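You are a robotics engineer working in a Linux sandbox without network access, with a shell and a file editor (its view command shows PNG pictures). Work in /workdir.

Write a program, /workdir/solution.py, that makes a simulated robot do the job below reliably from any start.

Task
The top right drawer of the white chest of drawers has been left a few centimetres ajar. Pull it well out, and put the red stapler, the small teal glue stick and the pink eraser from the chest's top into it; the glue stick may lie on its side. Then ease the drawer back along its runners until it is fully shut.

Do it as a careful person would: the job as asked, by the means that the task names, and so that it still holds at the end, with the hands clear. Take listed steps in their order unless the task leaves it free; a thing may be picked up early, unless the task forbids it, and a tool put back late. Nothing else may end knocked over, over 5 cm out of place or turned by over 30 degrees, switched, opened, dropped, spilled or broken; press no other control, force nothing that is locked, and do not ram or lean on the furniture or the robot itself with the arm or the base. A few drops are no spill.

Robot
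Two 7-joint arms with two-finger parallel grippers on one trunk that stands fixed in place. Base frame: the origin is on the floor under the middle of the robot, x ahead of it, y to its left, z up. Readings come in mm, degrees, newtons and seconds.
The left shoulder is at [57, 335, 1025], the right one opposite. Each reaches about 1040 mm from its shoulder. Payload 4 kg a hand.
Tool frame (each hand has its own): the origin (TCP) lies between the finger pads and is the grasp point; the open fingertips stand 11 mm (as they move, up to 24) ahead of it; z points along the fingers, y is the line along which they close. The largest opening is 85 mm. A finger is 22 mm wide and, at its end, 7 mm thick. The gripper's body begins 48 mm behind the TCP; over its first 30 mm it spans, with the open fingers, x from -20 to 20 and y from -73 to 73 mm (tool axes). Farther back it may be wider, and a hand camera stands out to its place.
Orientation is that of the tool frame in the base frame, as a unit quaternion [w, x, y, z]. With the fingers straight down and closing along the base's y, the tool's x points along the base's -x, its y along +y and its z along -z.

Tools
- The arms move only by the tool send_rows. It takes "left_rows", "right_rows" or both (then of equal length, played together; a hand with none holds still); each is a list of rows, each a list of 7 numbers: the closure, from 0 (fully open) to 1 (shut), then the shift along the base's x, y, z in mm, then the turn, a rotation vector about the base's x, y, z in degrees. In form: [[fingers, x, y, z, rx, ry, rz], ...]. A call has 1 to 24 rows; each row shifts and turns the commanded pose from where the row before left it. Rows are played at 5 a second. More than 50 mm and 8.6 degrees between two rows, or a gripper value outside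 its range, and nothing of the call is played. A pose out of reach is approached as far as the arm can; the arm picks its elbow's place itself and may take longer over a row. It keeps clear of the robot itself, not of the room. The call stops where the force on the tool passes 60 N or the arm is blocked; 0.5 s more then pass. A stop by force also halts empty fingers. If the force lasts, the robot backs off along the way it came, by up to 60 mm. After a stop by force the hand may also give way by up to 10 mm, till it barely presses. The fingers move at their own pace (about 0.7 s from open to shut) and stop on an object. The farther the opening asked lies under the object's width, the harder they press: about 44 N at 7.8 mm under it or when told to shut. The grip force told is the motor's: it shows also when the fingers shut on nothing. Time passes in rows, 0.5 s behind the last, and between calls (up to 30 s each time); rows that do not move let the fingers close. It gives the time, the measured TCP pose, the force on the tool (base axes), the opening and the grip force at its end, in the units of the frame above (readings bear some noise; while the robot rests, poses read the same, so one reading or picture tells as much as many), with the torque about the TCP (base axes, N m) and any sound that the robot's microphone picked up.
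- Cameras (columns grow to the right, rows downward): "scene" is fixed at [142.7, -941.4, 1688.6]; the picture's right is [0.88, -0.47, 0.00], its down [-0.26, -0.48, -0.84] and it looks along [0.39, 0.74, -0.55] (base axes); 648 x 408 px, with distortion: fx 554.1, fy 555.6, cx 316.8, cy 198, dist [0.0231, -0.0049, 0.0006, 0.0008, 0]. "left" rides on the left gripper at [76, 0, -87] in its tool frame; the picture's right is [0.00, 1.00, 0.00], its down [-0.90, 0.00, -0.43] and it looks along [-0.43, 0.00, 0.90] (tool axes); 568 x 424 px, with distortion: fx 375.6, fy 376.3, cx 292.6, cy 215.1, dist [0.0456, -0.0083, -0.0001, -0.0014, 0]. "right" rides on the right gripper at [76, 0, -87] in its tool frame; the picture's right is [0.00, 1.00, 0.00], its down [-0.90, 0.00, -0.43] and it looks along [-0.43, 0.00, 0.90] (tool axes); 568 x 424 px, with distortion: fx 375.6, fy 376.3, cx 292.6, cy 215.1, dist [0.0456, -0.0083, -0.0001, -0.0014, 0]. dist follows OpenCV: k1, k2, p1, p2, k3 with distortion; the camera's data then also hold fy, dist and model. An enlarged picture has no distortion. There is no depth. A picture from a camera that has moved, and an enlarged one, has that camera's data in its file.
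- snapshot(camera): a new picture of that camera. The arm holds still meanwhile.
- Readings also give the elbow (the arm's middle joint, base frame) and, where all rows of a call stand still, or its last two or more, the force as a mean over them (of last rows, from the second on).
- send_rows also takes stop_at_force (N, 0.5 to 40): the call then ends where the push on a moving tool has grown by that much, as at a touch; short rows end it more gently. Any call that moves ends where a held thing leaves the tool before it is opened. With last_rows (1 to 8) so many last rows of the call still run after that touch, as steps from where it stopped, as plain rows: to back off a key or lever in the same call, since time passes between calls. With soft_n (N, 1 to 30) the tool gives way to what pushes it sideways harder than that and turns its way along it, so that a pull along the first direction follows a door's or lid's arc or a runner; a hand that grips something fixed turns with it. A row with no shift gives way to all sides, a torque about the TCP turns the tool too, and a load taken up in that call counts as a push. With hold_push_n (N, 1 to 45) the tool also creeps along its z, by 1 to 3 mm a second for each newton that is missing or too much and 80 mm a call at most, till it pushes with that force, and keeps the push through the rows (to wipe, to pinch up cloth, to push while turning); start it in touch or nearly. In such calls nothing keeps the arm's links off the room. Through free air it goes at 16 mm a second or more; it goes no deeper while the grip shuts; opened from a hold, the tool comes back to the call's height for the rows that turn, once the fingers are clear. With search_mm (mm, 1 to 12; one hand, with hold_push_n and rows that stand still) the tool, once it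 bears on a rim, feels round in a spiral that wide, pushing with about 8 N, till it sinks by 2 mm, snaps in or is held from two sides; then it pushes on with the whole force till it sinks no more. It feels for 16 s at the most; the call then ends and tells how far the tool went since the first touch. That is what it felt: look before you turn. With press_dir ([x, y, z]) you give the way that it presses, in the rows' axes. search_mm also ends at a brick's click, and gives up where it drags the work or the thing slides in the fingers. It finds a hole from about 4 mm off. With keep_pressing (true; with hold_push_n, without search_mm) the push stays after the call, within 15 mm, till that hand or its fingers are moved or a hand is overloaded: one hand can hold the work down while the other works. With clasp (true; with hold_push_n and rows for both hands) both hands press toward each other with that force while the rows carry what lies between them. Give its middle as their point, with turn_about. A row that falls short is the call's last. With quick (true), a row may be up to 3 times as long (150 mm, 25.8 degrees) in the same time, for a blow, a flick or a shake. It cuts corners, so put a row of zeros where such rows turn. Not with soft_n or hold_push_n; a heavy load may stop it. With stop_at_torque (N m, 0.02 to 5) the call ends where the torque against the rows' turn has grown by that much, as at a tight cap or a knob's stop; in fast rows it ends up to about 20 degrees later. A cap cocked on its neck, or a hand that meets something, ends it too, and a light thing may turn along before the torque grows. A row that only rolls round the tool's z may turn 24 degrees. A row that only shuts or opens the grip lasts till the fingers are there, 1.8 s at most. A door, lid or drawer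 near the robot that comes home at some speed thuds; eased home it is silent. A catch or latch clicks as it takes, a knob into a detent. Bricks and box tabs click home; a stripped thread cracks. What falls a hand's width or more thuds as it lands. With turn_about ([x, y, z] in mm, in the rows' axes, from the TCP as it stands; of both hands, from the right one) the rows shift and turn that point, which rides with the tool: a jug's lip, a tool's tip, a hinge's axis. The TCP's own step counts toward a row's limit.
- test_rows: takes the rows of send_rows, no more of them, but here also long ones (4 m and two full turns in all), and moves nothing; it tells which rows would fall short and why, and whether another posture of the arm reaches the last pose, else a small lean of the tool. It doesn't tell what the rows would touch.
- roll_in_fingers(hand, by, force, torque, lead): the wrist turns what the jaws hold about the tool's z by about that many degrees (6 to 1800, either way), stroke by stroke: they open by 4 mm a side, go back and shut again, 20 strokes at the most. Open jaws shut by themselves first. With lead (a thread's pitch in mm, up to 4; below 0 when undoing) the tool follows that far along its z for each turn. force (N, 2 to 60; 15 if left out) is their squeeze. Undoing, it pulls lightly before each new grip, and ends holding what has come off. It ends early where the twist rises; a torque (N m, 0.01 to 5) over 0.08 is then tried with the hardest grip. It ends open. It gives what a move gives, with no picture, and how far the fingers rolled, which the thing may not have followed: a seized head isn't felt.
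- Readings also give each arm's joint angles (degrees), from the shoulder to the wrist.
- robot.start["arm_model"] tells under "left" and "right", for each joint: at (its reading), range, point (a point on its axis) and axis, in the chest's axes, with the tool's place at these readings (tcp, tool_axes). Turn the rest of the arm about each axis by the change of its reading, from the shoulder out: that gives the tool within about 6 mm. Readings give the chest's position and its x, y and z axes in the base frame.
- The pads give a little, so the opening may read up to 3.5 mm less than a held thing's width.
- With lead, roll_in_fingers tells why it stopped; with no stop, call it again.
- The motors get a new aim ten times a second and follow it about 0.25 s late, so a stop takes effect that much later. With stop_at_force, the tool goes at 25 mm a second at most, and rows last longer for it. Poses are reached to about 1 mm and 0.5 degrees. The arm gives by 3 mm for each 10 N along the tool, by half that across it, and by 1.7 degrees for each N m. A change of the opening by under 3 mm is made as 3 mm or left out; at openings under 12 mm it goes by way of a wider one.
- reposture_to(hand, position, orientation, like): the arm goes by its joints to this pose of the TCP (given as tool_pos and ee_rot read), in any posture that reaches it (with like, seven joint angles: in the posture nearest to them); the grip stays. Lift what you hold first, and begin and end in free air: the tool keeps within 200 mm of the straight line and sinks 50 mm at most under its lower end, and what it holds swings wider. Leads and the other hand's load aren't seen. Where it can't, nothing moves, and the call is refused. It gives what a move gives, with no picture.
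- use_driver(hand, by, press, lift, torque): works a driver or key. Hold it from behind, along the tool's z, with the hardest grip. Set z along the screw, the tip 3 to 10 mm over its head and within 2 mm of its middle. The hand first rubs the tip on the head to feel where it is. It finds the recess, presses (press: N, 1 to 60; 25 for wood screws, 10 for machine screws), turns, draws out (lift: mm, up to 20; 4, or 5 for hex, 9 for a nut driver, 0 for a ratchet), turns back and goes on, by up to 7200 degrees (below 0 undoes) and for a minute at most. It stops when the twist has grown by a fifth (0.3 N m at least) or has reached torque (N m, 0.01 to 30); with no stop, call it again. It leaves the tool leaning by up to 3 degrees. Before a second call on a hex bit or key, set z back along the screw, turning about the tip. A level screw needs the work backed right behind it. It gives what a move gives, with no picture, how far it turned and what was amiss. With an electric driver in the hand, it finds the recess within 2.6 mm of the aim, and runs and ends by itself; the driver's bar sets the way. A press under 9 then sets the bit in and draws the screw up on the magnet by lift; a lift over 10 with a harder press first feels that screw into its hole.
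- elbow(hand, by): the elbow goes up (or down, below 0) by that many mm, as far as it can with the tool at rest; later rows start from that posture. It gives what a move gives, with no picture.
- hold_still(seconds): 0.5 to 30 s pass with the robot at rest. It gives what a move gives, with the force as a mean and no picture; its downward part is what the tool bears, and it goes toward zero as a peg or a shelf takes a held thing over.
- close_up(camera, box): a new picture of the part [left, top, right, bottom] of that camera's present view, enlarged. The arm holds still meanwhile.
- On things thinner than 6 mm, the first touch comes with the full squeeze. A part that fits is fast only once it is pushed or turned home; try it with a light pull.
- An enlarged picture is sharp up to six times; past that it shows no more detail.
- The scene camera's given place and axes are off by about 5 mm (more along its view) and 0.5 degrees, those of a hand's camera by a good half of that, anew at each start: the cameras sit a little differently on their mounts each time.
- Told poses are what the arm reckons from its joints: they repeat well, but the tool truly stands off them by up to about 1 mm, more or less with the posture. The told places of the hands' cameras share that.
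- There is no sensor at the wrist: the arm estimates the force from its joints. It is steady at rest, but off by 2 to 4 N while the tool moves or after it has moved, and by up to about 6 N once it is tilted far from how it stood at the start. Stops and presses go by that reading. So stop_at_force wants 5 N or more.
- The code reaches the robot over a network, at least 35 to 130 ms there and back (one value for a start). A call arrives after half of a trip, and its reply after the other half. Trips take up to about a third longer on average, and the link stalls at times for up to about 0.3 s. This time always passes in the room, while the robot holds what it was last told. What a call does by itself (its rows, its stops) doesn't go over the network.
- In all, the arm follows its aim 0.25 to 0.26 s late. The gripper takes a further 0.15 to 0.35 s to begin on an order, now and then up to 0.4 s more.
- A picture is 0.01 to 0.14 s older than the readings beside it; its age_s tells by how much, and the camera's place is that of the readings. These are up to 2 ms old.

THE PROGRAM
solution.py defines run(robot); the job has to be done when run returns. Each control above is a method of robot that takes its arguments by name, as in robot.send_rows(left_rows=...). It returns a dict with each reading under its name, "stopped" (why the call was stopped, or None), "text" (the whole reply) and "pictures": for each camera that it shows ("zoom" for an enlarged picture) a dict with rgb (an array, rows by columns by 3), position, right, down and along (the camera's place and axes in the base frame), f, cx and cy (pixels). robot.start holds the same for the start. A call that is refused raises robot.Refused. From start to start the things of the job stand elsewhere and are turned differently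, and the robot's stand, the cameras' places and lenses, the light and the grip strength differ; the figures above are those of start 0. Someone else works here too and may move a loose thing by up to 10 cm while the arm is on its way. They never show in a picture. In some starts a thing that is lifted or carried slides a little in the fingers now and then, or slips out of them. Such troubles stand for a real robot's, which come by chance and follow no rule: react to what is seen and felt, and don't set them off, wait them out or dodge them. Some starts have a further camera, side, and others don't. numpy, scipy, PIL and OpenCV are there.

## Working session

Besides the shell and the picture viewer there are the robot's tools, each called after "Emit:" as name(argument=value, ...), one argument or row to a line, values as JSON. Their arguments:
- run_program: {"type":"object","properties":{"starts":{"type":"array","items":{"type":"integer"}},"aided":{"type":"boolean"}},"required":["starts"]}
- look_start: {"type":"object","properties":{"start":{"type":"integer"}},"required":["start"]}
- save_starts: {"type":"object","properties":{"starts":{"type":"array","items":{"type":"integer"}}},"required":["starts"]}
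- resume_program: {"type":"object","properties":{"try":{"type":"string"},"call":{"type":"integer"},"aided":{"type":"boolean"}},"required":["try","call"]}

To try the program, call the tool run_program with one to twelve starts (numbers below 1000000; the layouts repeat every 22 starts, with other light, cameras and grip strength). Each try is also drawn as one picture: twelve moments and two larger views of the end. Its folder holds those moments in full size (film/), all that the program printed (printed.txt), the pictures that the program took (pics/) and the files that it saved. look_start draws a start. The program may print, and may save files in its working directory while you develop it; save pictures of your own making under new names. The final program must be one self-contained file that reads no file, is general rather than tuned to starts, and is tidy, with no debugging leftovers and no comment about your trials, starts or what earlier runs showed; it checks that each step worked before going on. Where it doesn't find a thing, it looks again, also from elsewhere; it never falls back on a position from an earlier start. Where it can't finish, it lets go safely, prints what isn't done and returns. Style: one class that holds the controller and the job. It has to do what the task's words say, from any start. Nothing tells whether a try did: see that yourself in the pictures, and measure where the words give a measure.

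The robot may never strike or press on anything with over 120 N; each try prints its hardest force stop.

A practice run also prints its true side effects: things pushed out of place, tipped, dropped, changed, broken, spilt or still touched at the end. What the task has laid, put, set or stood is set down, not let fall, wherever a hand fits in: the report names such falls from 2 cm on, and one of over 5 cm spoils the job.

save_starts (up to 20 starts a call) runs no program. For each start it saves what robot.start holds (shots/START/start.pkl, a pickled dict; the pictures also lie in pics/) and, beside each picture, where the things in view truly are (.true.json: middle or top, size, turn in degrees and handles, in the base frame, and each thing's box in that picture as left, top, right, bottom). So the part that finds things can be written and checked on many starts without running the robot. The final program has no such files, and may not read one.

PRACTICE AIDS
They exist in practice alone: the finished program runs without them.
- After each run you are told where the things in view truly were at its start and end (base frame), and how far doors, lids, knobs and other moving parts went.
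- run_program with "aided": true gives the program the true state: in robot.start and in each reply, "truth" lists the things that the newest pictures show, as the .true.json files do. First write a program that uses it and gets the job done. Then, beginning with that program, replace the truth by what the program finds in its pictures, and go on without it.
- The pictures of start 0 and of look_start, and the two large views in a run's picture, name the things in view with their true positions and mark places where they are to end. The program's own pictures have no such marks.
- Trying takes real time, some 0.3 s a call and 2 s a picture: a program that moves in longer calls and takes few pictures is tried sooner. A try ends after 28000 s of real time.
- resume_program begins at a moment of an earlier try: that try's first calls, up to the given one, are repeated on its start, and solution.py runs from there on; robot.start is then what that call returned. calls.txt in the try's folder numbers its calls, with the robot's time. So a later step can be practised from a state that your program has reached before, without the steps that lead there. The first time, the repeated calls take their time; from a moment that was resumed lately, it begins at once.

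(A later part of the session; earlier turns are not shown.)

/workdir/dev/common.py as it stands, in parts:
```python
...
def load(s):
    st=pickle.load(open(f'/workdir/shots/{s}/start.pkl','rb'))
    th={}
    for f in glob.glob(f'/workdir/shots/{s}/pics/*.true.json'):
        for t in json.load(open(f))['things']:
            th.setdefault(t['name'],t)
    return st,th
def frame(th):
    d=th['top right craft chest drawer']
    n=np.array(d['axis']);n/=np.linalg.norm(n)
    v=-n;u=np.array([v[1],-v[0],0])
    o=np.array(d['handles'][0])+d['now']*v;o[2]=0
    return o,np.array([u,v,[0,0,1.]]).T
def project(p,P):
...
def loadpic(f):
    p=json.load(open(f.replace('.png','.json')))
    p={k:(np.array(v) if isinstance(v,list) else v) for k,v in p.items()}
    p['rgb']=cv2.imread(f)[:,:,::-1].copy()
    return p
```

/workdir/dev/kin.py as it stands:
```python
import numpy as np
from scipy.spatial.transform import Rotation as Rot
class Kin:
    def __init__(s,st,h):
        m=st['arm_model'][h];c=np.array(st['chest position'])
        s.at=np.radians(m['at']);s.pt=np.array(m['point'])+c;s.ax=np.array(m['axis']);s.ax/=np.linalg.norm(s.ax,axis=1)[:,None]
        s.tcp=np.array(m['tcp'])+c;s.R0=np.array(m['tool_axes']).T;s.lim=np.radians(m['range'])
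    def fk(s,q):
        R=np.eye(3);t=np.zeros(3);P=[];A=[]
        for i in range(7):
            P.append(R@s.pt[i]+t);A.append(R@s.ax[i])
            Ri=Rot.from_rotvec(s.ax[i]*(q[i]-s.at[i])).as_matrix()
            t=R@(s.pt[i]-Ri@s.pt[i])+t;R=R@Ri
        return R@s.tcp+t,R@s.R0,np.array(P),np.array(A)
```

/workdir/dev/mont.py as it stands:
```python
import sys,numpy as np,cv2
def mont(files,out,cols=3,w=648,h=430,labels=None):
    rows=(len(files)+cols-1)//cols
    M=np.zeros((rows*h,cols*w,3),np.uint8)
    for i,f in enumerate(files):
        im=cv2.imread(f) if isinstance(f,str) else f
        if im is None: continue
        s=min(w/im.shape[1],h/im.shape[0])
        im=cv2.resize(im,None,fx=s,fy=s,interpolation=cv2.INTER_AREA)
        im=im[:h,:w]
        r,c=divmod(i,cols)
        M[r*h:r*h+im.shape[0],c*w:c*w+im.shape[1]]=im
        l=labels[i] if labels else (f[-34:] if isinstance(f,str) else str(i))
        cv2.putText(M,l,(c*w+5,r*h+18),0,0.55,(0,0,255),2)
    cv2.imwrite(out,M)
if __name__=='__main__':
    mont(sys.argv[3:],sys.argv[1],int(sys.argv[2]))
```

View /workdir/dev/m1.png

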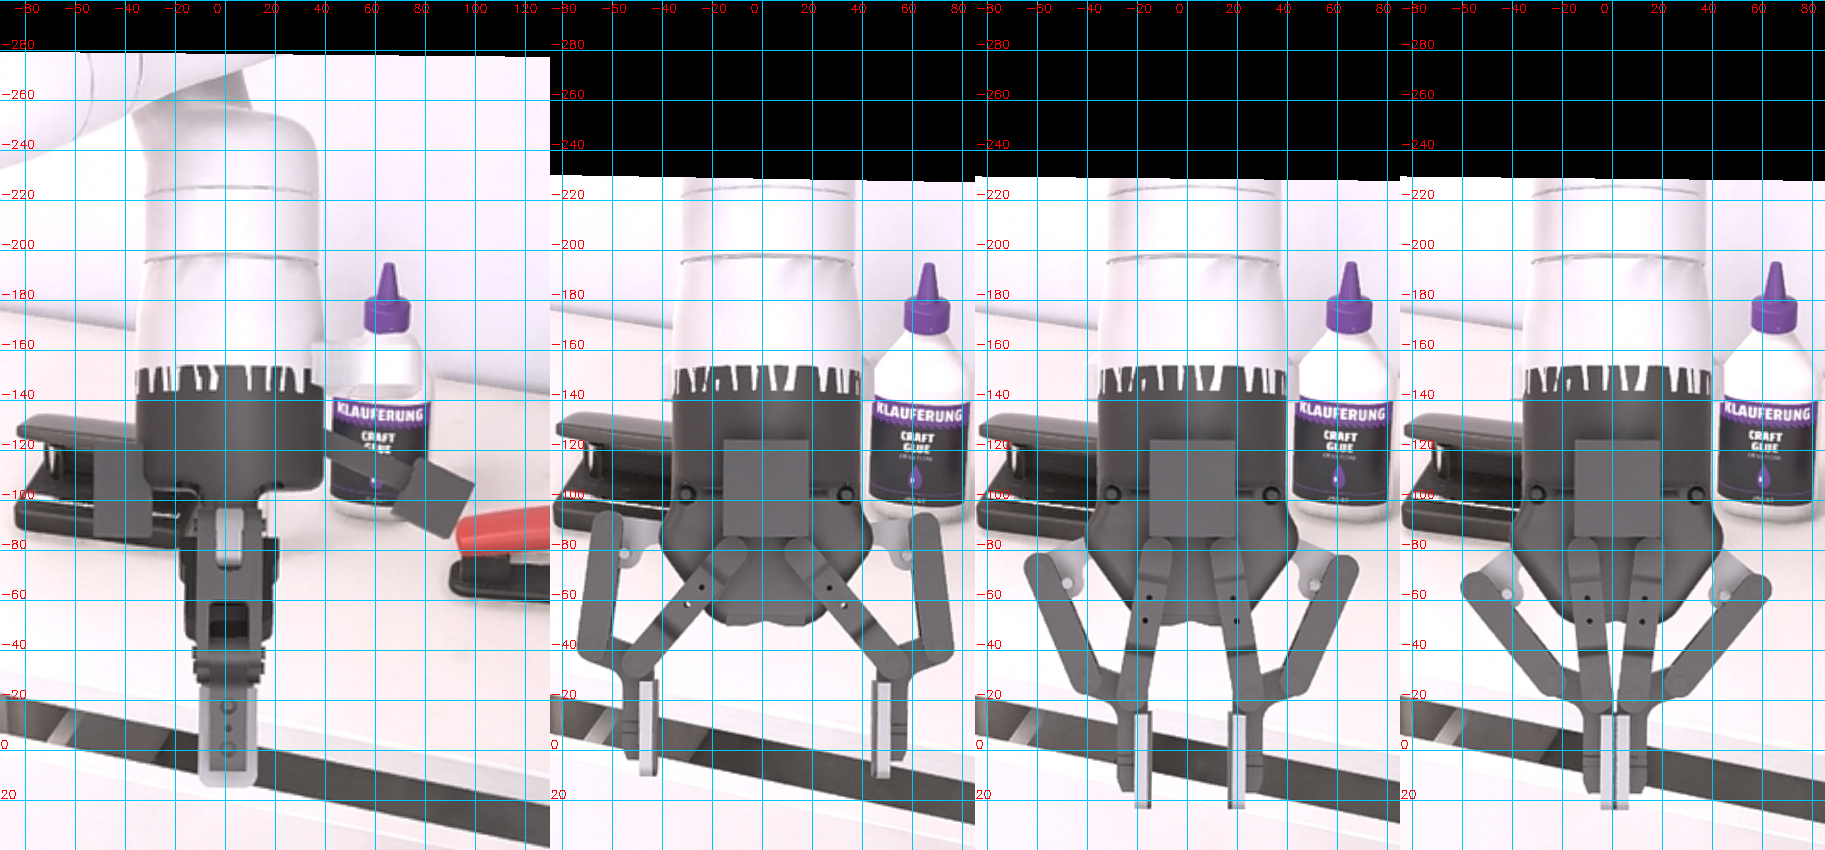

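View /workdir/dev/m2.png

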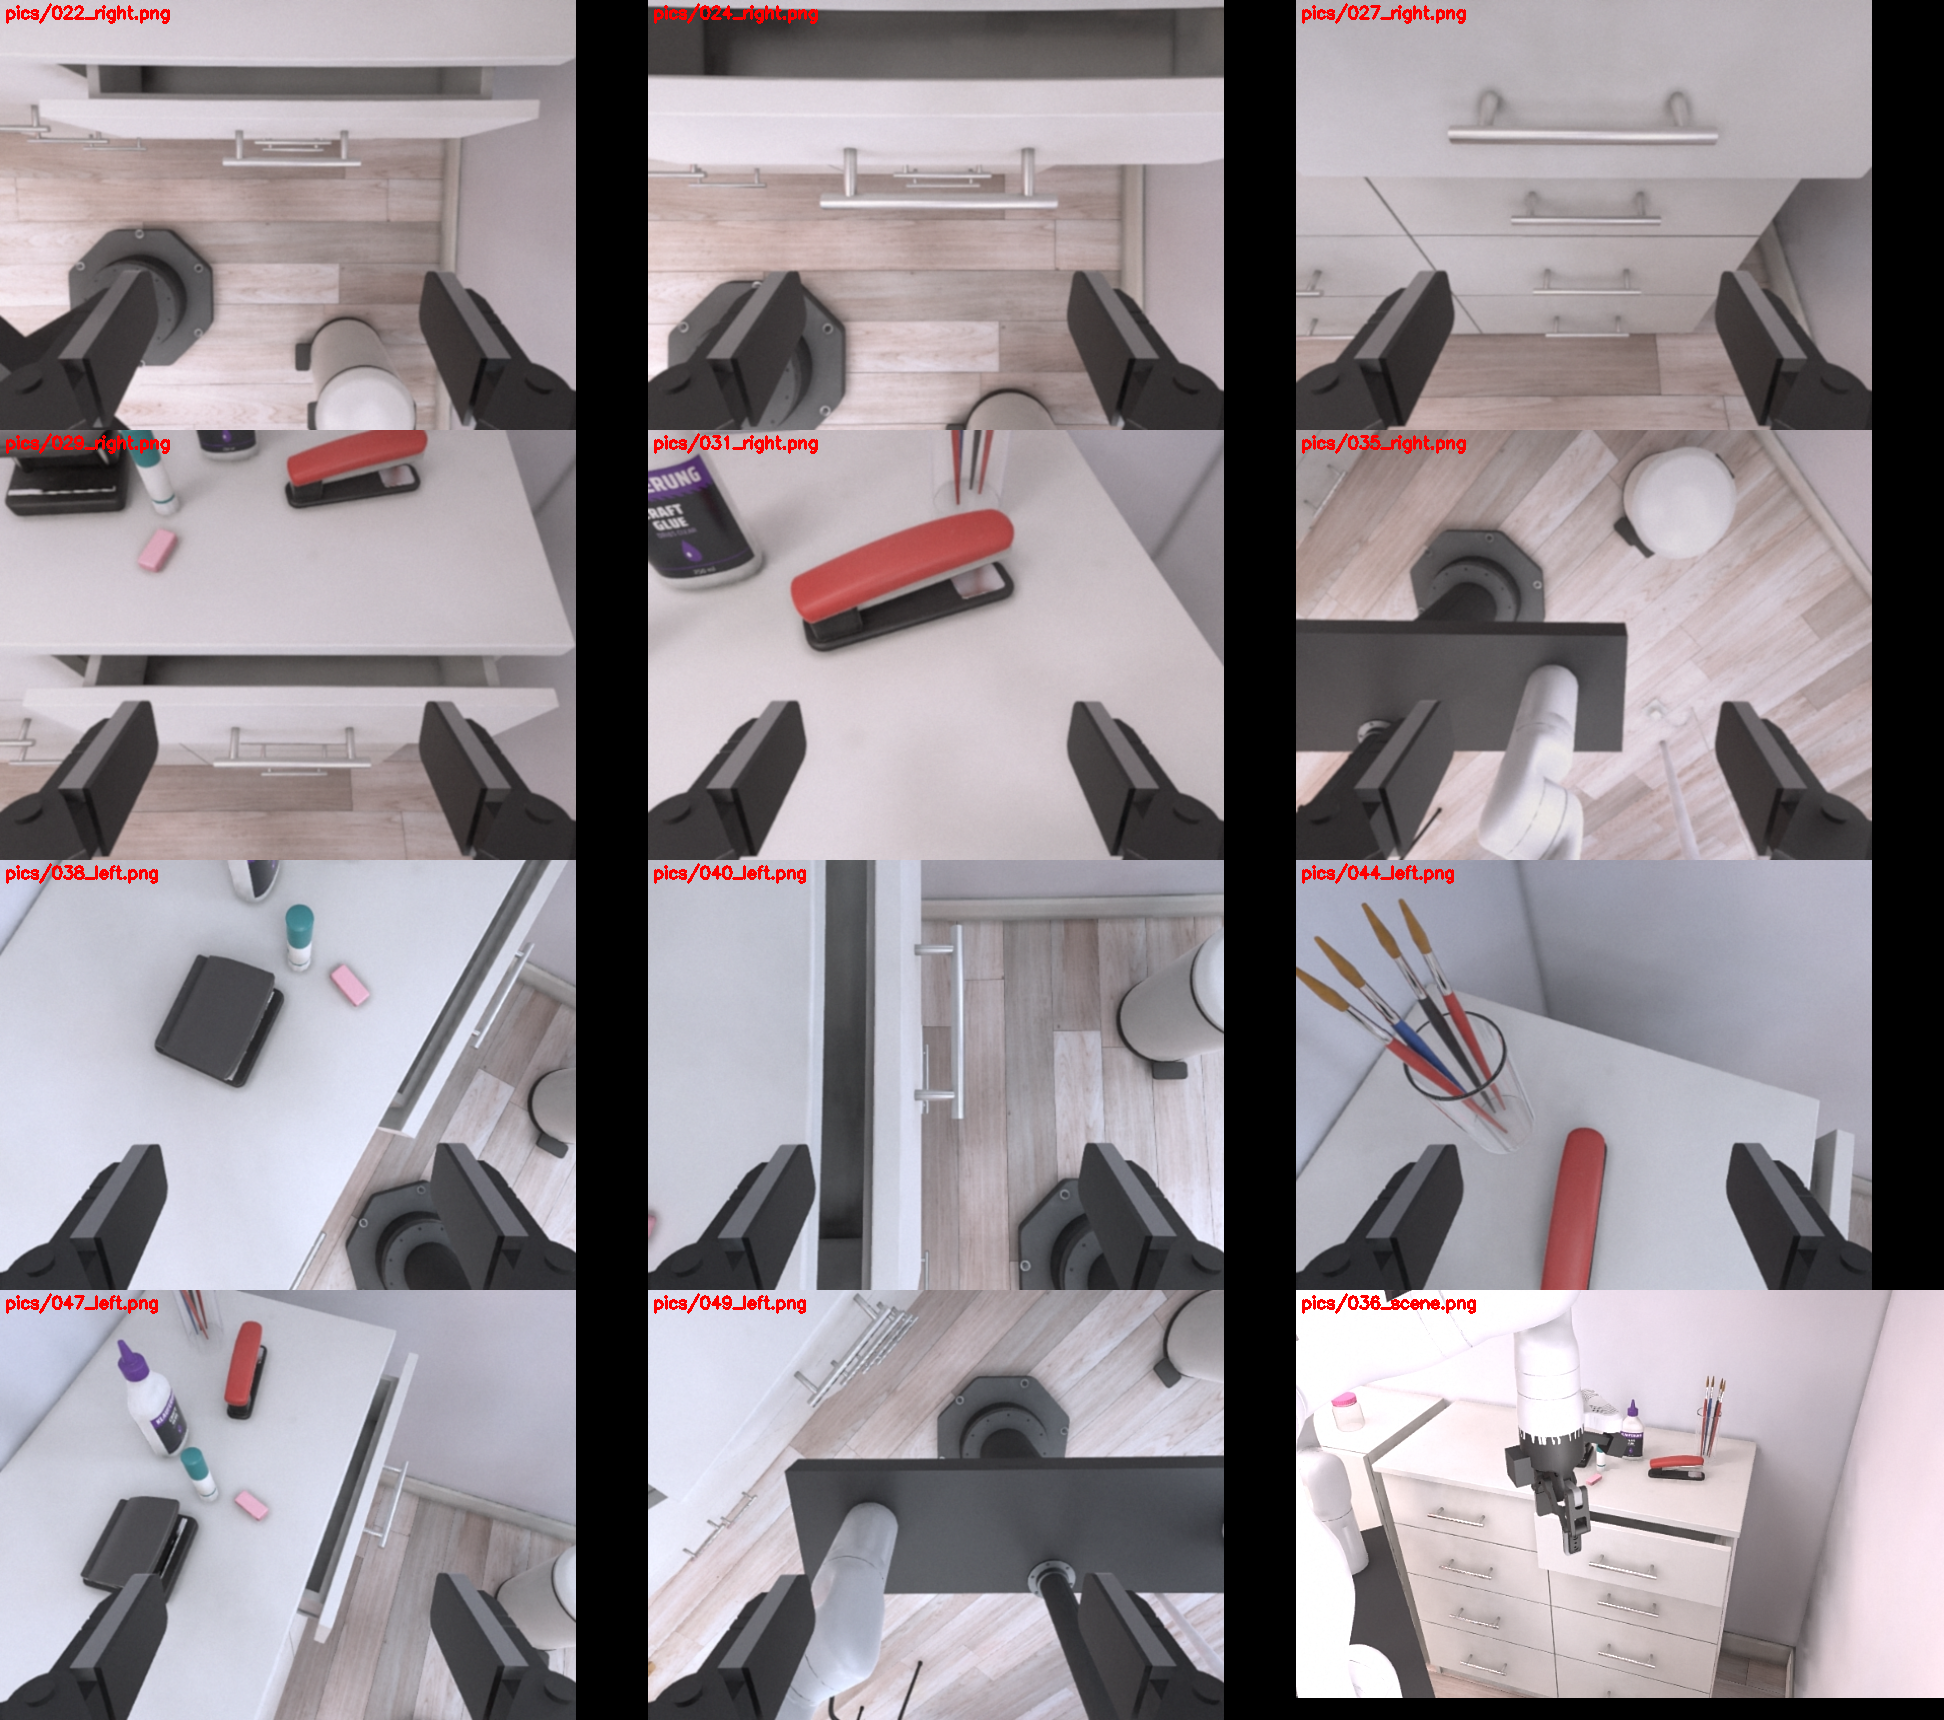

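```bash
cd /workdir/dev; cat > a4.py <<'E'
from common import *
from kin import *
np.set_printoptions(precision=1,suppress=True,linewidth=150)
log,poses=pickle.load(open('../runs/004_start0/log.pkl','rb'))
st,th=load(0)
for h,q0,d,w,n,q1 in log:
    k=Kin(st,h);q=np.radians(q0);p0,R0,_,_=k.fk(q)
    for i in range(1,4*n+1):
        f=i/(4*n);pt=p0+f*d;Rt=Rot.from_rotvec(np.radians(w)*f).as_matrix()@R0
        for it in range(3):
            p,R,P,A=k.fk(q);J=np.r_[np.cross(A,p-P).T/1000,A.T*.3]
            e=np.r_[(pt-p)/1000,Rot.from_matrix(Rt@R.T).as_rotvec()*.3]
            q=q+J.T@np.linalg.solve(J@J.T+1e-5*np.eye(6),e)
    print(h,np.degrees(q),np.array(q1),'elbow err',np.linalg.norm(k.fk(q)[2][3]-k.fk(np.radians(q1))[2][3]).round())
E
python3 a4.py
cat > a5.py <<'E'
from common import *
from mont import mont
def box(u0,u1,v0,v1,z0,z1):
    c=[(u,v,z) for u in(u0,u1) for v in(v0,v1) for z in(z0,z1)]
    return [(c[i],c[j]) for i in range(8) for j in range(i) if bin(i^j).count('1')==1]
def draw(p,o,R,segs,k=1,col=(0,0,255),im=None):
    if im is None: im=cv2.resize(p['rgb'][:,:,::-1],None,fx=k,fy=k,interpolation=cv2.INTER_CUBIC)
    for a,b in segs:
        P=np.linspace(a,b,60)@R.T+o
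        d=P-p['position'];z=d@p['along'];ok=(z>20)&(np.hypot(d@p['right'],d@p['down'])<1.2*z)
        if ok.sum()>1: cv2.polylines(im,[(((project(p,P[ok])+.5)*k-.5)*16).astype(np.int32)],False,col,1,cv2.LINE_AA,4)
    return im
def model(d=60):
    S=box(-745,255,22,472,878,900)+box(-242,242,32-d,50-d,700,875)+box(-80,80,-6-d,6-d,780,792)+box(-212,212,50-d,440-d,720,850)
    for z in(700,505,310): S.append(((-735,32,z),(245,32,z)))
    S.append(((-245,32,100),(-245,32,875)))
    S+=[((430,480,0),(430,480,1500)),((430,480,0),(430,-1000,0))]
    return S
if __name__=='__main__':
    st,th=load(0);o,R=frame(th)
    ims=[]
    for f in['022_right','027_right','029_right','040_left','047_left','036_scene']:
        p=loadpic(f'../runs/004_start0/pics/{f}.png');ims.append(draw(p,o,R,model(),1.6))
    mont(ims,'m1.png',2,950,680)
E
python3 a5.py
```

```text
left [-20.7  15.8 -58.8  60.1  14.5 110.9 148.2] [-20.8  15.6 -58.5  60.3  14.2 110.6 148.4] elbow err 2.0
right [ 34.1   4.    3.4  66.7  -0.1 109.3 149.4] [ 33.7   3.9   3.1  66.7  -0.2 109.2 149.3] elbow err 1.0
right [15.3 24.8 -5.2 59.2 -6.4 77.9 25.6] [15.5 25.  -5.4 58.5 -5.8 78.6 25.1] elbow err 2.0
right [ 12.3  30.6  -8.7  89.8 -10.5  37.6  33.2] [ 11.8  30.7  -9.2  89.9 -10.3  37.3  32.9] elbow err 2.0
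right [-43.2  67.5 -58.9 134.5   4.2 -35.1  66.3] [-43.5  68.2 -59.9 134.6   2.  -35.3  68.8] elbow err 6.0
right [-23.4  20.7 -46.3  99.2 -21.   22.5  46.5] [-25.3  21.6 -49.   99.6 -18.8  21.6  45. ] elbow err 8.0
right [  2.1  45.3 -29.7  84.2 -16.   -3.8  39.3] [  2.4  45.2 -29.   83.6 -14.7  -2.6  37.8] elbow err 2.0
right [-25.1  21.4 -48.8  99.2 -17.5  22.2  43.5] [-24.1  20.9 -47.5  99.4 -19.5  22.   45. ] elbow err 4.0
right [-40.    1.6 -27.2  67.3   0.8 111.2  13.1] [-37.9   1.5 -24.6  67.3   0.3 111.2  13.6] elbow err 1.0
left [-14.8   3.3 -20.1  82.7  -4.3  64.6  11. ] [-13.9   3.3 -19.   82.6  -4.7  64.9  11.1] elbow err 0.0
left [  8.   27.  -27.3  91.5   7.5  35.   10.5] [  8.4  26.7 -26.4  92.    6.7  34.4  11.3] elbow err 3.0
left [  9.9  22.2 -28.   60.7   4.6  69.8  11.2] [  9.   22.2 -29.6  60.9   5.6  69.7  10.6] elbow err 2.0
left [  7.3  46.  -20.6  40.4   9.9  45.4   6.4] [  7.4  46.2 -19.8  39.9   8.5  45.8   7.4] elbow err 2.0
left [-19.5 -16.8 -18.4 102.  -31.7  50.2  35.4] [-20.9 -17.3 -19.4 102.4 -32.4  50.   35.8] elbow err 5.0
left [-31.1  -2.7 -54.   70.2  -2.4 111.4 -23.7] [-31.5  -2.6 -54.1  70.   -2.5 111.5 -23.5] elbow err 1.0
```

View /workdir/dev/m1.png

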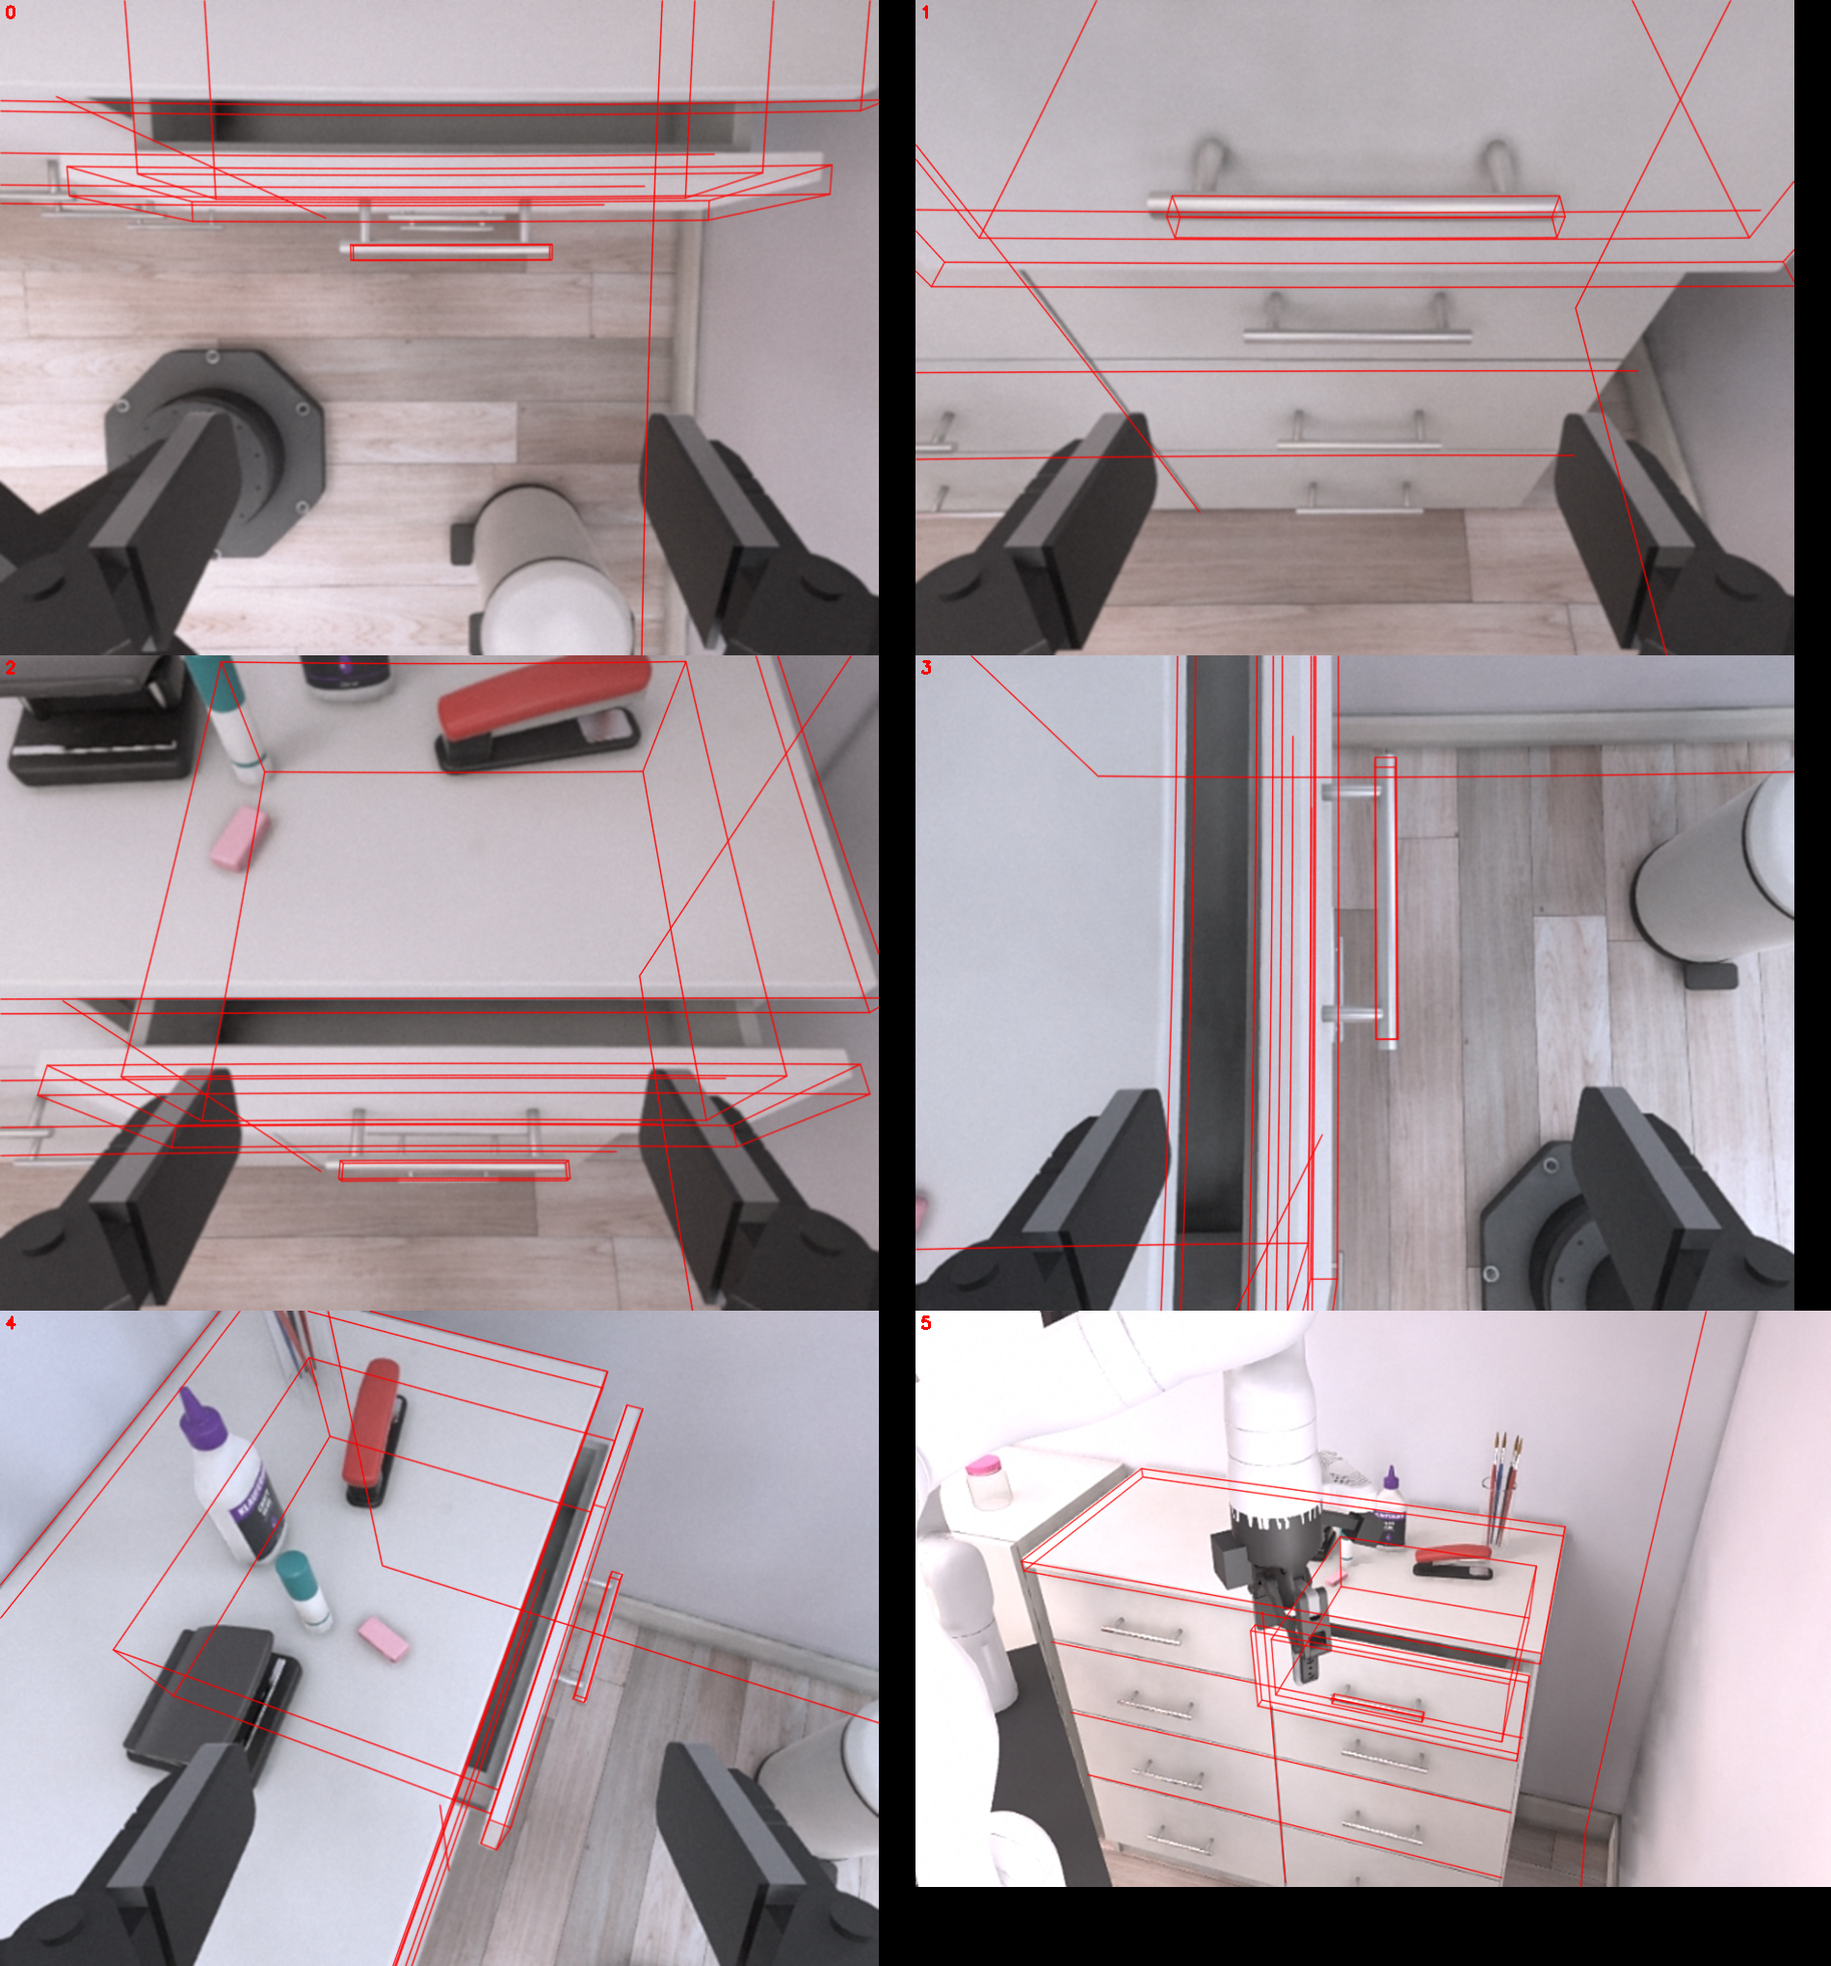

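```bash
cd /workdir/dev; cat > a6.py <<'E'
from common import *
from a5 import box,draw
from mont import mont
from scipy.spatial.transform import Rotation as Rot
ims=[];acc=[]
for s in range(22):
  st,th=load(s)
  for h in('left','right'):
    q=st[h+'_ee_rot'];R=Rot.from_quat([*q[1:],q[0]]).as_matrix();p=np.array(st[h+'_tool_pos']);pic=st['pictures'][h]
    if s in(0,1,2,5,9): print(s,h,(R.T@(pic['position']-p)).round(1),(R.T@pic['along']).round(4),pic['f'],pic['cx'],pic['cy'],pic['rgb'].shape)
    acc.append(pic['rgb'].mean(2))
    if s<3:
        im=draw(pic,p,R,box(-11,11,42.6,49.6,-26.5,11)+box(-11,11,-49.6,-42.6,-26.5,11),3)
        ims.append(np.hstack([im[750:,:560],im[750:,-560:]]))
pic=dict(pic);pic['rgb']=np.dstack([np.median(acc,0)]*3).astype(np.uint8)
im=draw(pic,p,R,box(-11,11,42.6,49.6,-26.5,11)+box(-11,11,-49.6,-42.6,-26.5,11),3)
ims[-1]=np.hstack([im[750:,:560],im[750:,-560:]])
mont(ims,'m1.png',2,950,450)
E
python3 a6.py
```

```text
0 left [ 76.8   0.  -87.6] [-0.4311  0.      0.9023] 375.6 292.6 215.1 (424, 568, 3)
0 right [ 76.7   0.5 -87.4] [-4.312e-01 -3.000e-04  9.023e-01] 375.6 292.6 215.1 (424, 568, 3)
1 left [ 76.6   0.4 -87.5] [-4.299e-01  2.000e-04  9.029e-01] 375.6 292.6 215.1 (424, 568, 3)
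1 right [ 76.6   0.4 -87.4] [-0.4303  0.0011  0.9026] 375.6 292.6 215.1 (424, 568, 3)
2 left [ 76.9  -0.4 -87.3] [-0.4309  0.001   0.9024] 375.6 292.6 215.1 (424, 568, 3)
2 right [ 77.    0.  -87.4] [-4.312e-01  6.000e-04  9.022e-01] 375.6 292.6 215.1 (424, 568, 3)
5 left [ 76.9   0.1 -87.3] [-4.304e-01 -7.000e-04  9.026e-01] 375.6 292.6 215.1 (424, 568, 3)
5 right [ 76.7   0.1 -87.1] [-4.302e-01 -3.000e-04  9.027e-01] 375.6 292.6 215.1 (424, 568, 3)
9 left [ 76.2   0.7 -87.5] [-0.4289 -0.0021  0.9034] 375.6 292.6 215.1 (424, 568, 3)
9 right [ 76.6   0.4 -87.1] [-0.428  -0.002   0.9038] 375.6 292.6 215.1 (424, 568, 3)
```

View /workdir/dev/m1.png

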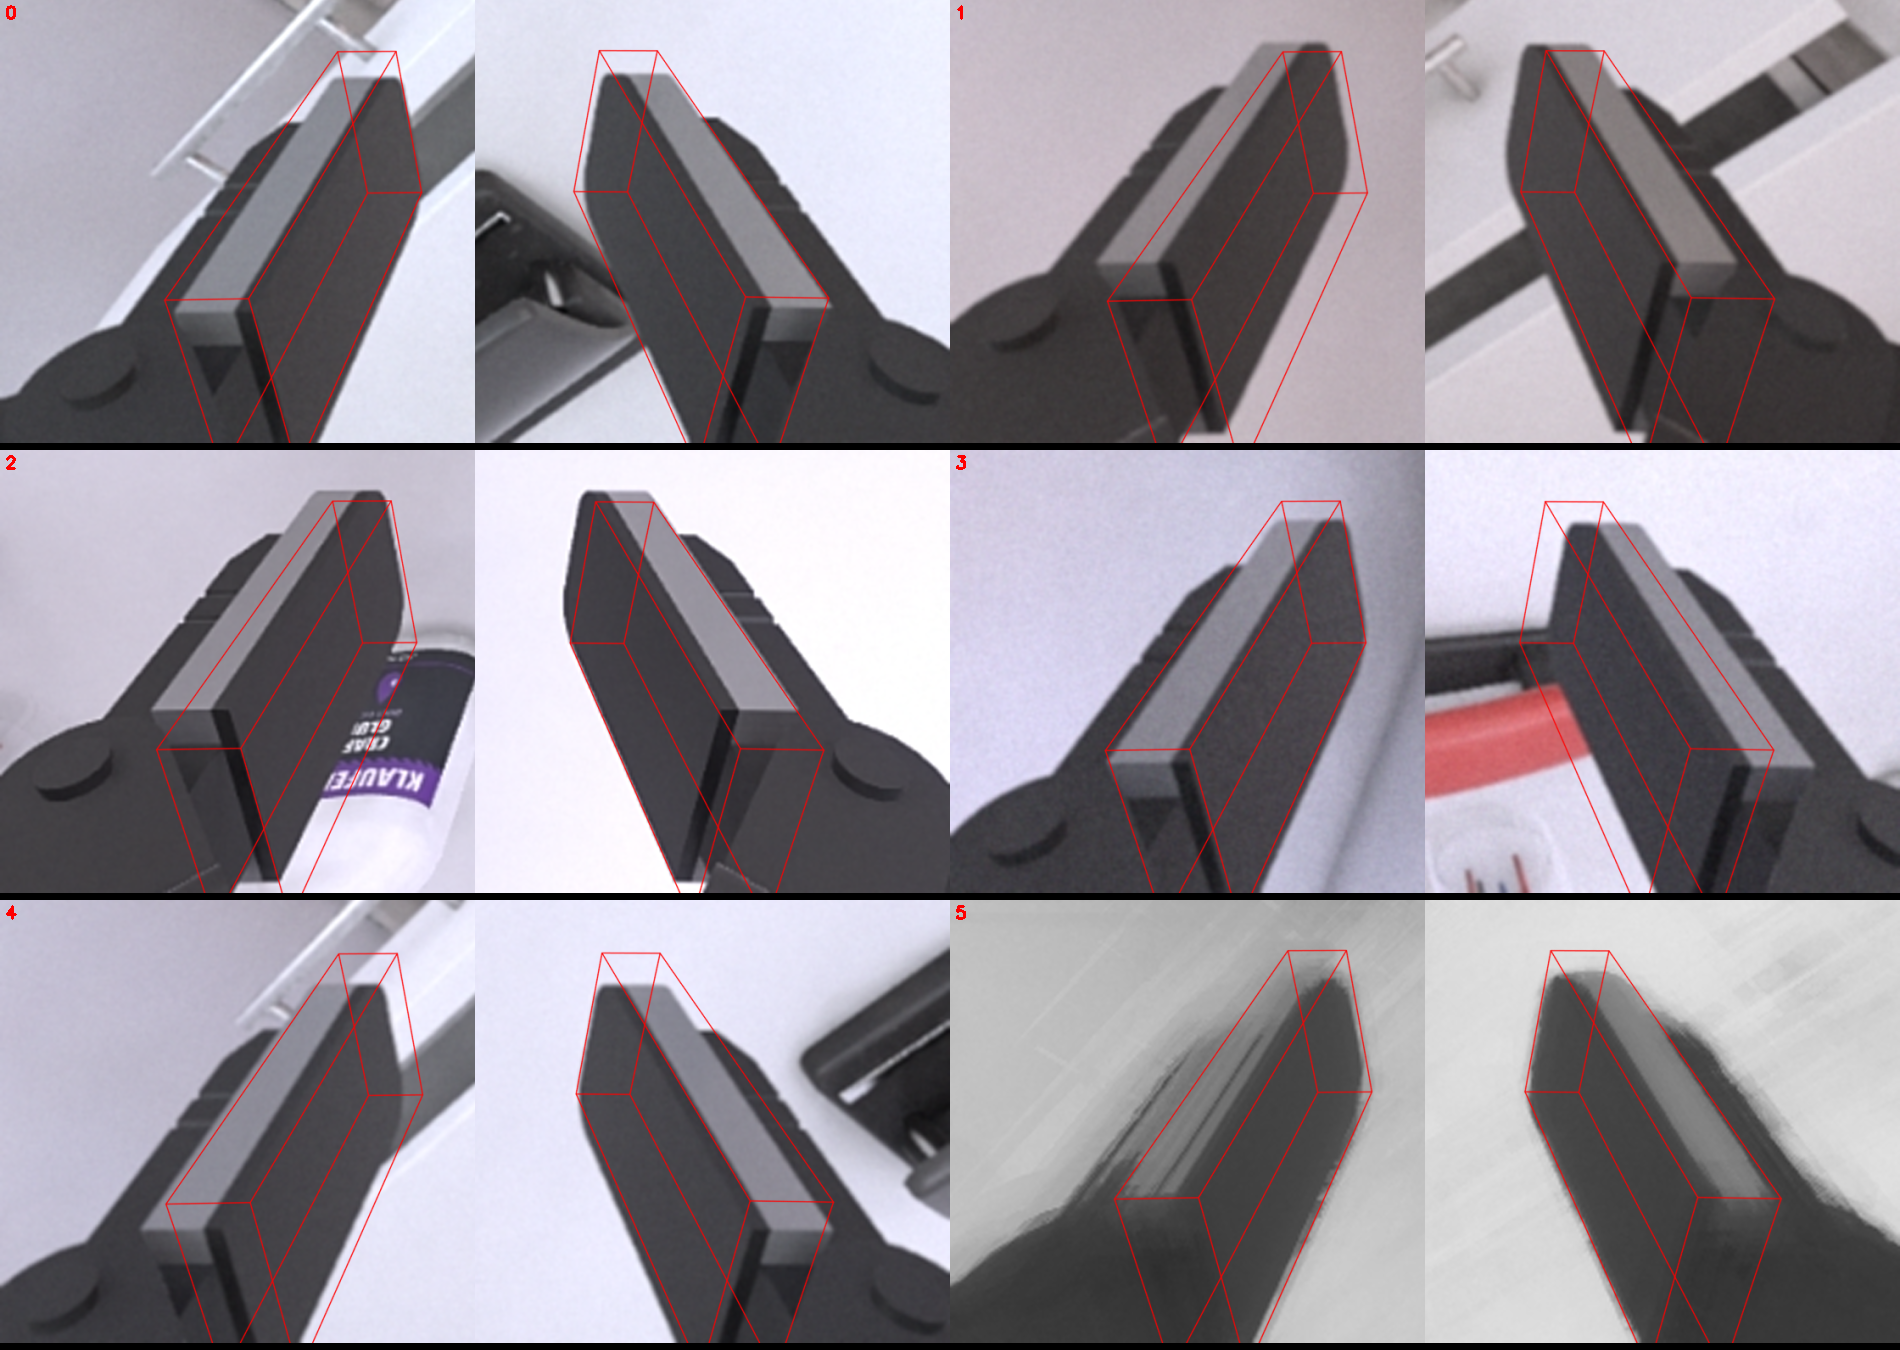

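```bash
cd /workdir/dev; cat > edge.py <<'E'
from common import *
from scipy.spatial.transform import Rotation as Rot
from scipy.ndimage import gaussian_filter1d
def mk(p):
    g=np.log(cv2.GaussianBlur(p['rgb'].astype(np.float32).mean(2),(0,0),.7)+30)
    return dict(p,axes=np.array([p['right'],p['down'],p['along']]),grey=g)
def corr(v,c):
    A=Rot.from_rotvec(c[3:],degrees=True).as_matrix().T@v['axes']
    return dict(v,position=v['position']+c[:3]@v['axes'],axes=A,right=A[0],down=A[1],along=A[2])
def pieces(E,L):
    out=[]
    for a,b,d in E:
        a,b=np.array(a,float),np.array(b,float);n=max(1,round(np.linalg.norm(b-a)/L))
        for i in range(n): out.append([a+(b-a)*i/n,a+(b-a)*(i+1)/n,a+(b-a)*(i+.5)/n+np.array(d)*.5])
    return np.array(out)
def search(v,Q,rng):
    uv=project(v,Q.reshape(-1,3)).reshape(-1,3,2);a,b,d=uv[:,0],uv[:,1],uv[:,2];m=(a+b)/2;t=b-a
    n=np.c_[-t[:,1],t[:,0]];n/=np.linalg.norm(n,axis=1)[:,None]+1e-9
    mid=project(v,Q[:,:2].mean(1))
    n*=np.sign(((d-mid)*n).sum(1))[:,None]
    s=np.arange(-rng-1,rng+1.01,.5)
    G=mid[:,None,None]+np.linspace(-.4,.4,7)[None,:,None,None]*t[:,None,None]+s[None,None,:,None]*n[:,None,None]
    G=G.astype(np.float32).reshape(len(Q),-1,2)
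    pr=cv2.remap(v['grey'],G[...,0],G[...,1],cv2.INTER_LINEAR,borderMode=cv2.BORDER_REPLICATE).reshape(len(Q),7,-1).mean(1)
    g=(pr[:,:-4]-pr[:,4:]);s=s[2:-2]
    k=np.clip((g*(1-.5*(s/rng)**2)).argmax(1),1,len(s)-2);i=np.arange(len(Q))
    y0,y1,y2=g[i,k-1],g[i,k],g[i,k+1];off=s[k]+.5*np.clip((y0-y2)/(2*(y0-2*y1+y2)-1e-9),-1,1)
    H,W=v['grey'].shape;ok=(mid>2).all(1)&(mid[:,0]<W-2)&(mid[:,1]<H-2)
    return mid+off[:,None]*n,n,np.clip(y1/.12,0,1)*ok
def finger_edges(p,w=85.2):
    a,b,r,tx,tz,ez,X=p;y=w/2;E=[]
    for s in(1,-1):
        E+=[((X,s*(y+a),-24),(X,s*(y+a),6),(0,-s,0)),((X,s*(y+b),-24),(X,s*(y+b),0),(0,s,0)),
            ((X,s*(y+2.5),r),(X,s*(y+6),r),(0,0,-1)),((tx,s*(y+.5),tz),(tx,s*(y+5.5),tz),(0,0,-1)),
            ((-6,s*y,ez),(7,s*y,ez),(0,s,0)),((-X,s*y,-20),(-X,s*y,4),(1,0,0))]
    return E
def toolpose(v):
    Rc=np.array([[0,1,0],[-.9023,0,-.4311],[-.4311,0,.9023]]);R=v['axes'].T@Rc
    return v['position']-R@[76.7,0,-87.4],R
E
cat > a7.py <<'E'
from edge import *
from scipy.optimize import least_squares
np.set_printoptions(precision=2,suppress=True,linewidth=150)
p=np.array([1.4,7,-26.5,10,10,10.5,11])
V=[]
for s in range(22):
    st,th=load(s)
    for h in('left','right'): V.append(mk(st['pictures'][h]))
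sig=np.array([1.5,1.5,2.5,.2,.2,.2])
def Qof(v,p):
    o,R=toolpose(v);return pieces(finger_edges(p),7)@R.T+o
def calib(v,p):
    c=np.zeros(6);Q=Qof(v,p);M=Q[:,:2].mean(1)
    for rng in(20,12,6,3,2):
        t,n,w=search(corr(v,c),Q,rng)
        f=lambda c:np.r_[w*((project(corr(v,c),M)-t)*n).sum(1)/max(rng/6,.4),c/sig]
        c=least_squares(f,c,loss='soft_l1').x
    r=((project(corr(v,c),M)-t)*n).sum(1)
    return c,r,(t,n,w)
for it in range(4):
    out=[calib(v,p) for v in V];C=np.array([o[0] for o in out])
    print(p,C.mean(0),C.std(0),np.median(np.abs([o[1] for o in out])))
    cm=C.mean(0)
    def f(p):
        return np.concatenate([w*((project(corr(v,c-cm),Qof(v,p)[:,:2].mean(1))-t)*n).sum(1) for v,(c,r,(t,n,w)) in zip(V,out)]+[(p-[1.4,7,-26.5,10,10,10.5,11])*.5])
    p=least_squares(f,p,loss='soft_l1',f_scale=.5).x
print(np.c_[C,[np.median(abs(o[1])) for o in out],[np.mean(abs(o[1])<1) for o in out]])
print(np.median([o[1] for o in out],0))
pickle.dump(C,open('calib.pkl','wb'))
E
python3 a7.py
```

```text
[  1.4   7.  -26.5  10.   10.   10.5  11. ] [-0.03  0.15  1.47  0.06 -0.02  0.01] [1.7  1.69 3.09 0.07 0.09 0.25] 0.47601134387427524
[  2.66   7.99 -26.26  10.11   8.48   9.4    9.99] [-0.06  0.12  0.01  0.08 -0.02 -0.02] [1.89 1.76 3.24 0.1  0.11 0.15] 0.09104208961683129
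[  2.68   8.01 -26.25   9.58   9.06   9.36   9.97] [-0.08  0.03 -0.    0.02 -0.02 -0.03] [1.91 1.75 3.24 0.09 0.11 0.15] 0.08335347139655885
[  2.68   8.01 -26.25   9.46   9.22   9.36   9.97] [-0.08  0.01  0.    0.01 -0.02 -0.03] [1.91 1.75 3.24 0.09 0.11 0.15] 0.08230170619861357
[[-0.37 -0.77 -1.5   0.08 -0.04  0.21  0.07  1.  ]
 [ 2.4   2.69 -2.54 -0.01  0.08 -0.1   0.17  1.  ]
 [ 2.    3.07 -2.05 -0.04 -0.09 -0.08  0.06  1.  ]
 [-1.52  0.17  2.    0.03  0.08 -0.29  0.09  1.  ]
 [ 0.83 -1.6   0.93  0.02 -0.02 -0.08  0.07  1.  ]
 [ 0.9   1.35  1.07 -0.04 -0.06  0.08  0.06  1.  ]
 [-1.61 -0.81 -5.53  0.07  0.08  0.15  0.08  1.  ]
 [ 0.53  1.07  0.69 -0.01 -0.3  -0.01  0.08  1.  ]
 [-0.18 -0.51 -3.6   0.08  0.04 -0.1   0.08  0.96]
 [-2.84 -0.25  4.47 -0.07  0.25  0.18  0.11  1.  ]
 [-0.61 -1.5  -1.24 -0.08 -0.04 -0.06  0.09  1.  ]
 [-3.71  0.73  3.81 -0.07  0.04 -0.15  0.17  0.93]
 [-1.6  -2.56 -0.87  0.14  0.08  0.11  0.07  0.96]
 [ 1.1  -2.31  1.64  0.09  0.04 -0.18  0.03  1.  ]
 [-1.79 -1.55 -5.44 -0.06  0.01  0.35  0.07  1.  ]
 [ 4.61 -1.89 -1.27 -0.02 -0.08  0.08  0.15  1.  ]
 [ 2.41  0.24  2.53 -0.04  0.06  0.13  0.09  0.93]
 [ 1.17  3.3  -4.29  0.07  0.03  0.24  0.1   1.  ]
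 [-0.75 -1.55 -0.35 -0.2  -0.03  0.04  0.08  0.96]
 [ 0.52  3.72 -2.39  0.   -0.21 -0.06  0.05  1.  ]
 [ 2.59  1.   -2.46  0.15 -0.05 -0.07  0.11  1.  ]
 [ 0.73  2.27  0.4   0.12 -0.15 -0.12  0.06  1.  ]
 [ 1.56  2.3  -3.18 -0.08 -0.01  0.16  0.07  1.  ]
 [-0.14 -2.5   4.53  0.06  0.12 -0.08  0.1   1.  ]
 [ 1.2  -1.49 -1.82  0.02 -0.05 -0.    0.08  1.  ]
 [ 0.59  0.   -1.89 -0.05 -0.01 -0.04  0.04  1.  ]
 [-1.86  2.98  6.29 -0.01 -0.07 -0.2   0.1   1.  ]
 [-4.25 -1.64 -3.06 -0.15 -0.12 -0.32  0.1   1.  ]
 [ 0.07 -1.12 -3.47 -0.06 -0.   -0.1   0.09  0.96]
 [ 0.71  0.37  3.63 -0.09  0.12 -0.15  0.07  1.  ]
 [-2.69  0.05 -0.71  0.17  0.07  0.03  0.11  0.96]
 [ 1.3   3.05  3.17 -0.15  0.12  0.11  0.07  1.  ]
 [-2.62 -2.14 -4.48  0.08 -0.19 -0.04  0.09  1.  ]
 [ 1.3   0.32  3.28  0.08 -0.09 -0.03  0.1   1.  ]
 [-0.13  0.27 -1.99  0.06 -0.11 -0.14  0.08  1.  ]
 [-3.13 -1.77  1.01  0.09  0.01 -0.11  0.12  1.  ]
 [-2.52 -0.92  8.26  0.2   0.   -0.23  0.14  0.93]
 [-1.58  0.34  1.35 -0.07 -0.1  -0.13  0.07  1.  ]
 [ 1.69  1.31  2.34 -0.15 -0.   -0.14  0.17  1.  ]
 [ 3.52 -0.21  2.83  0.04 -0.21  0.01  0.09  1.  ]
 [ 0.24 -0.95  0.29  0.08  0.23  0.19  0.07  0.96]
 [-0.79  1.49  5.63  0.03  0.14  0.03  0.08  1.  ]
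 [-0.63 -2.59 -1.79 -0.03 -0.2  -0.27  0.06  1.  ]
 [-0.03 -0.88 -4.03 -0.01 -0.09 -0.03  0.05  1.  ]]
[ 0.01 -0.01 -0.04 -0.06  0.   -0.02  0.01  0.03  0.01 -0.03 -0.02  0.   -0.03 -0.07  0.05  0.01  0.   -0.01  0.05  0.    0.01  0.    0.02  0.
 -0.01  0.01 -0.05 -0.04]
```

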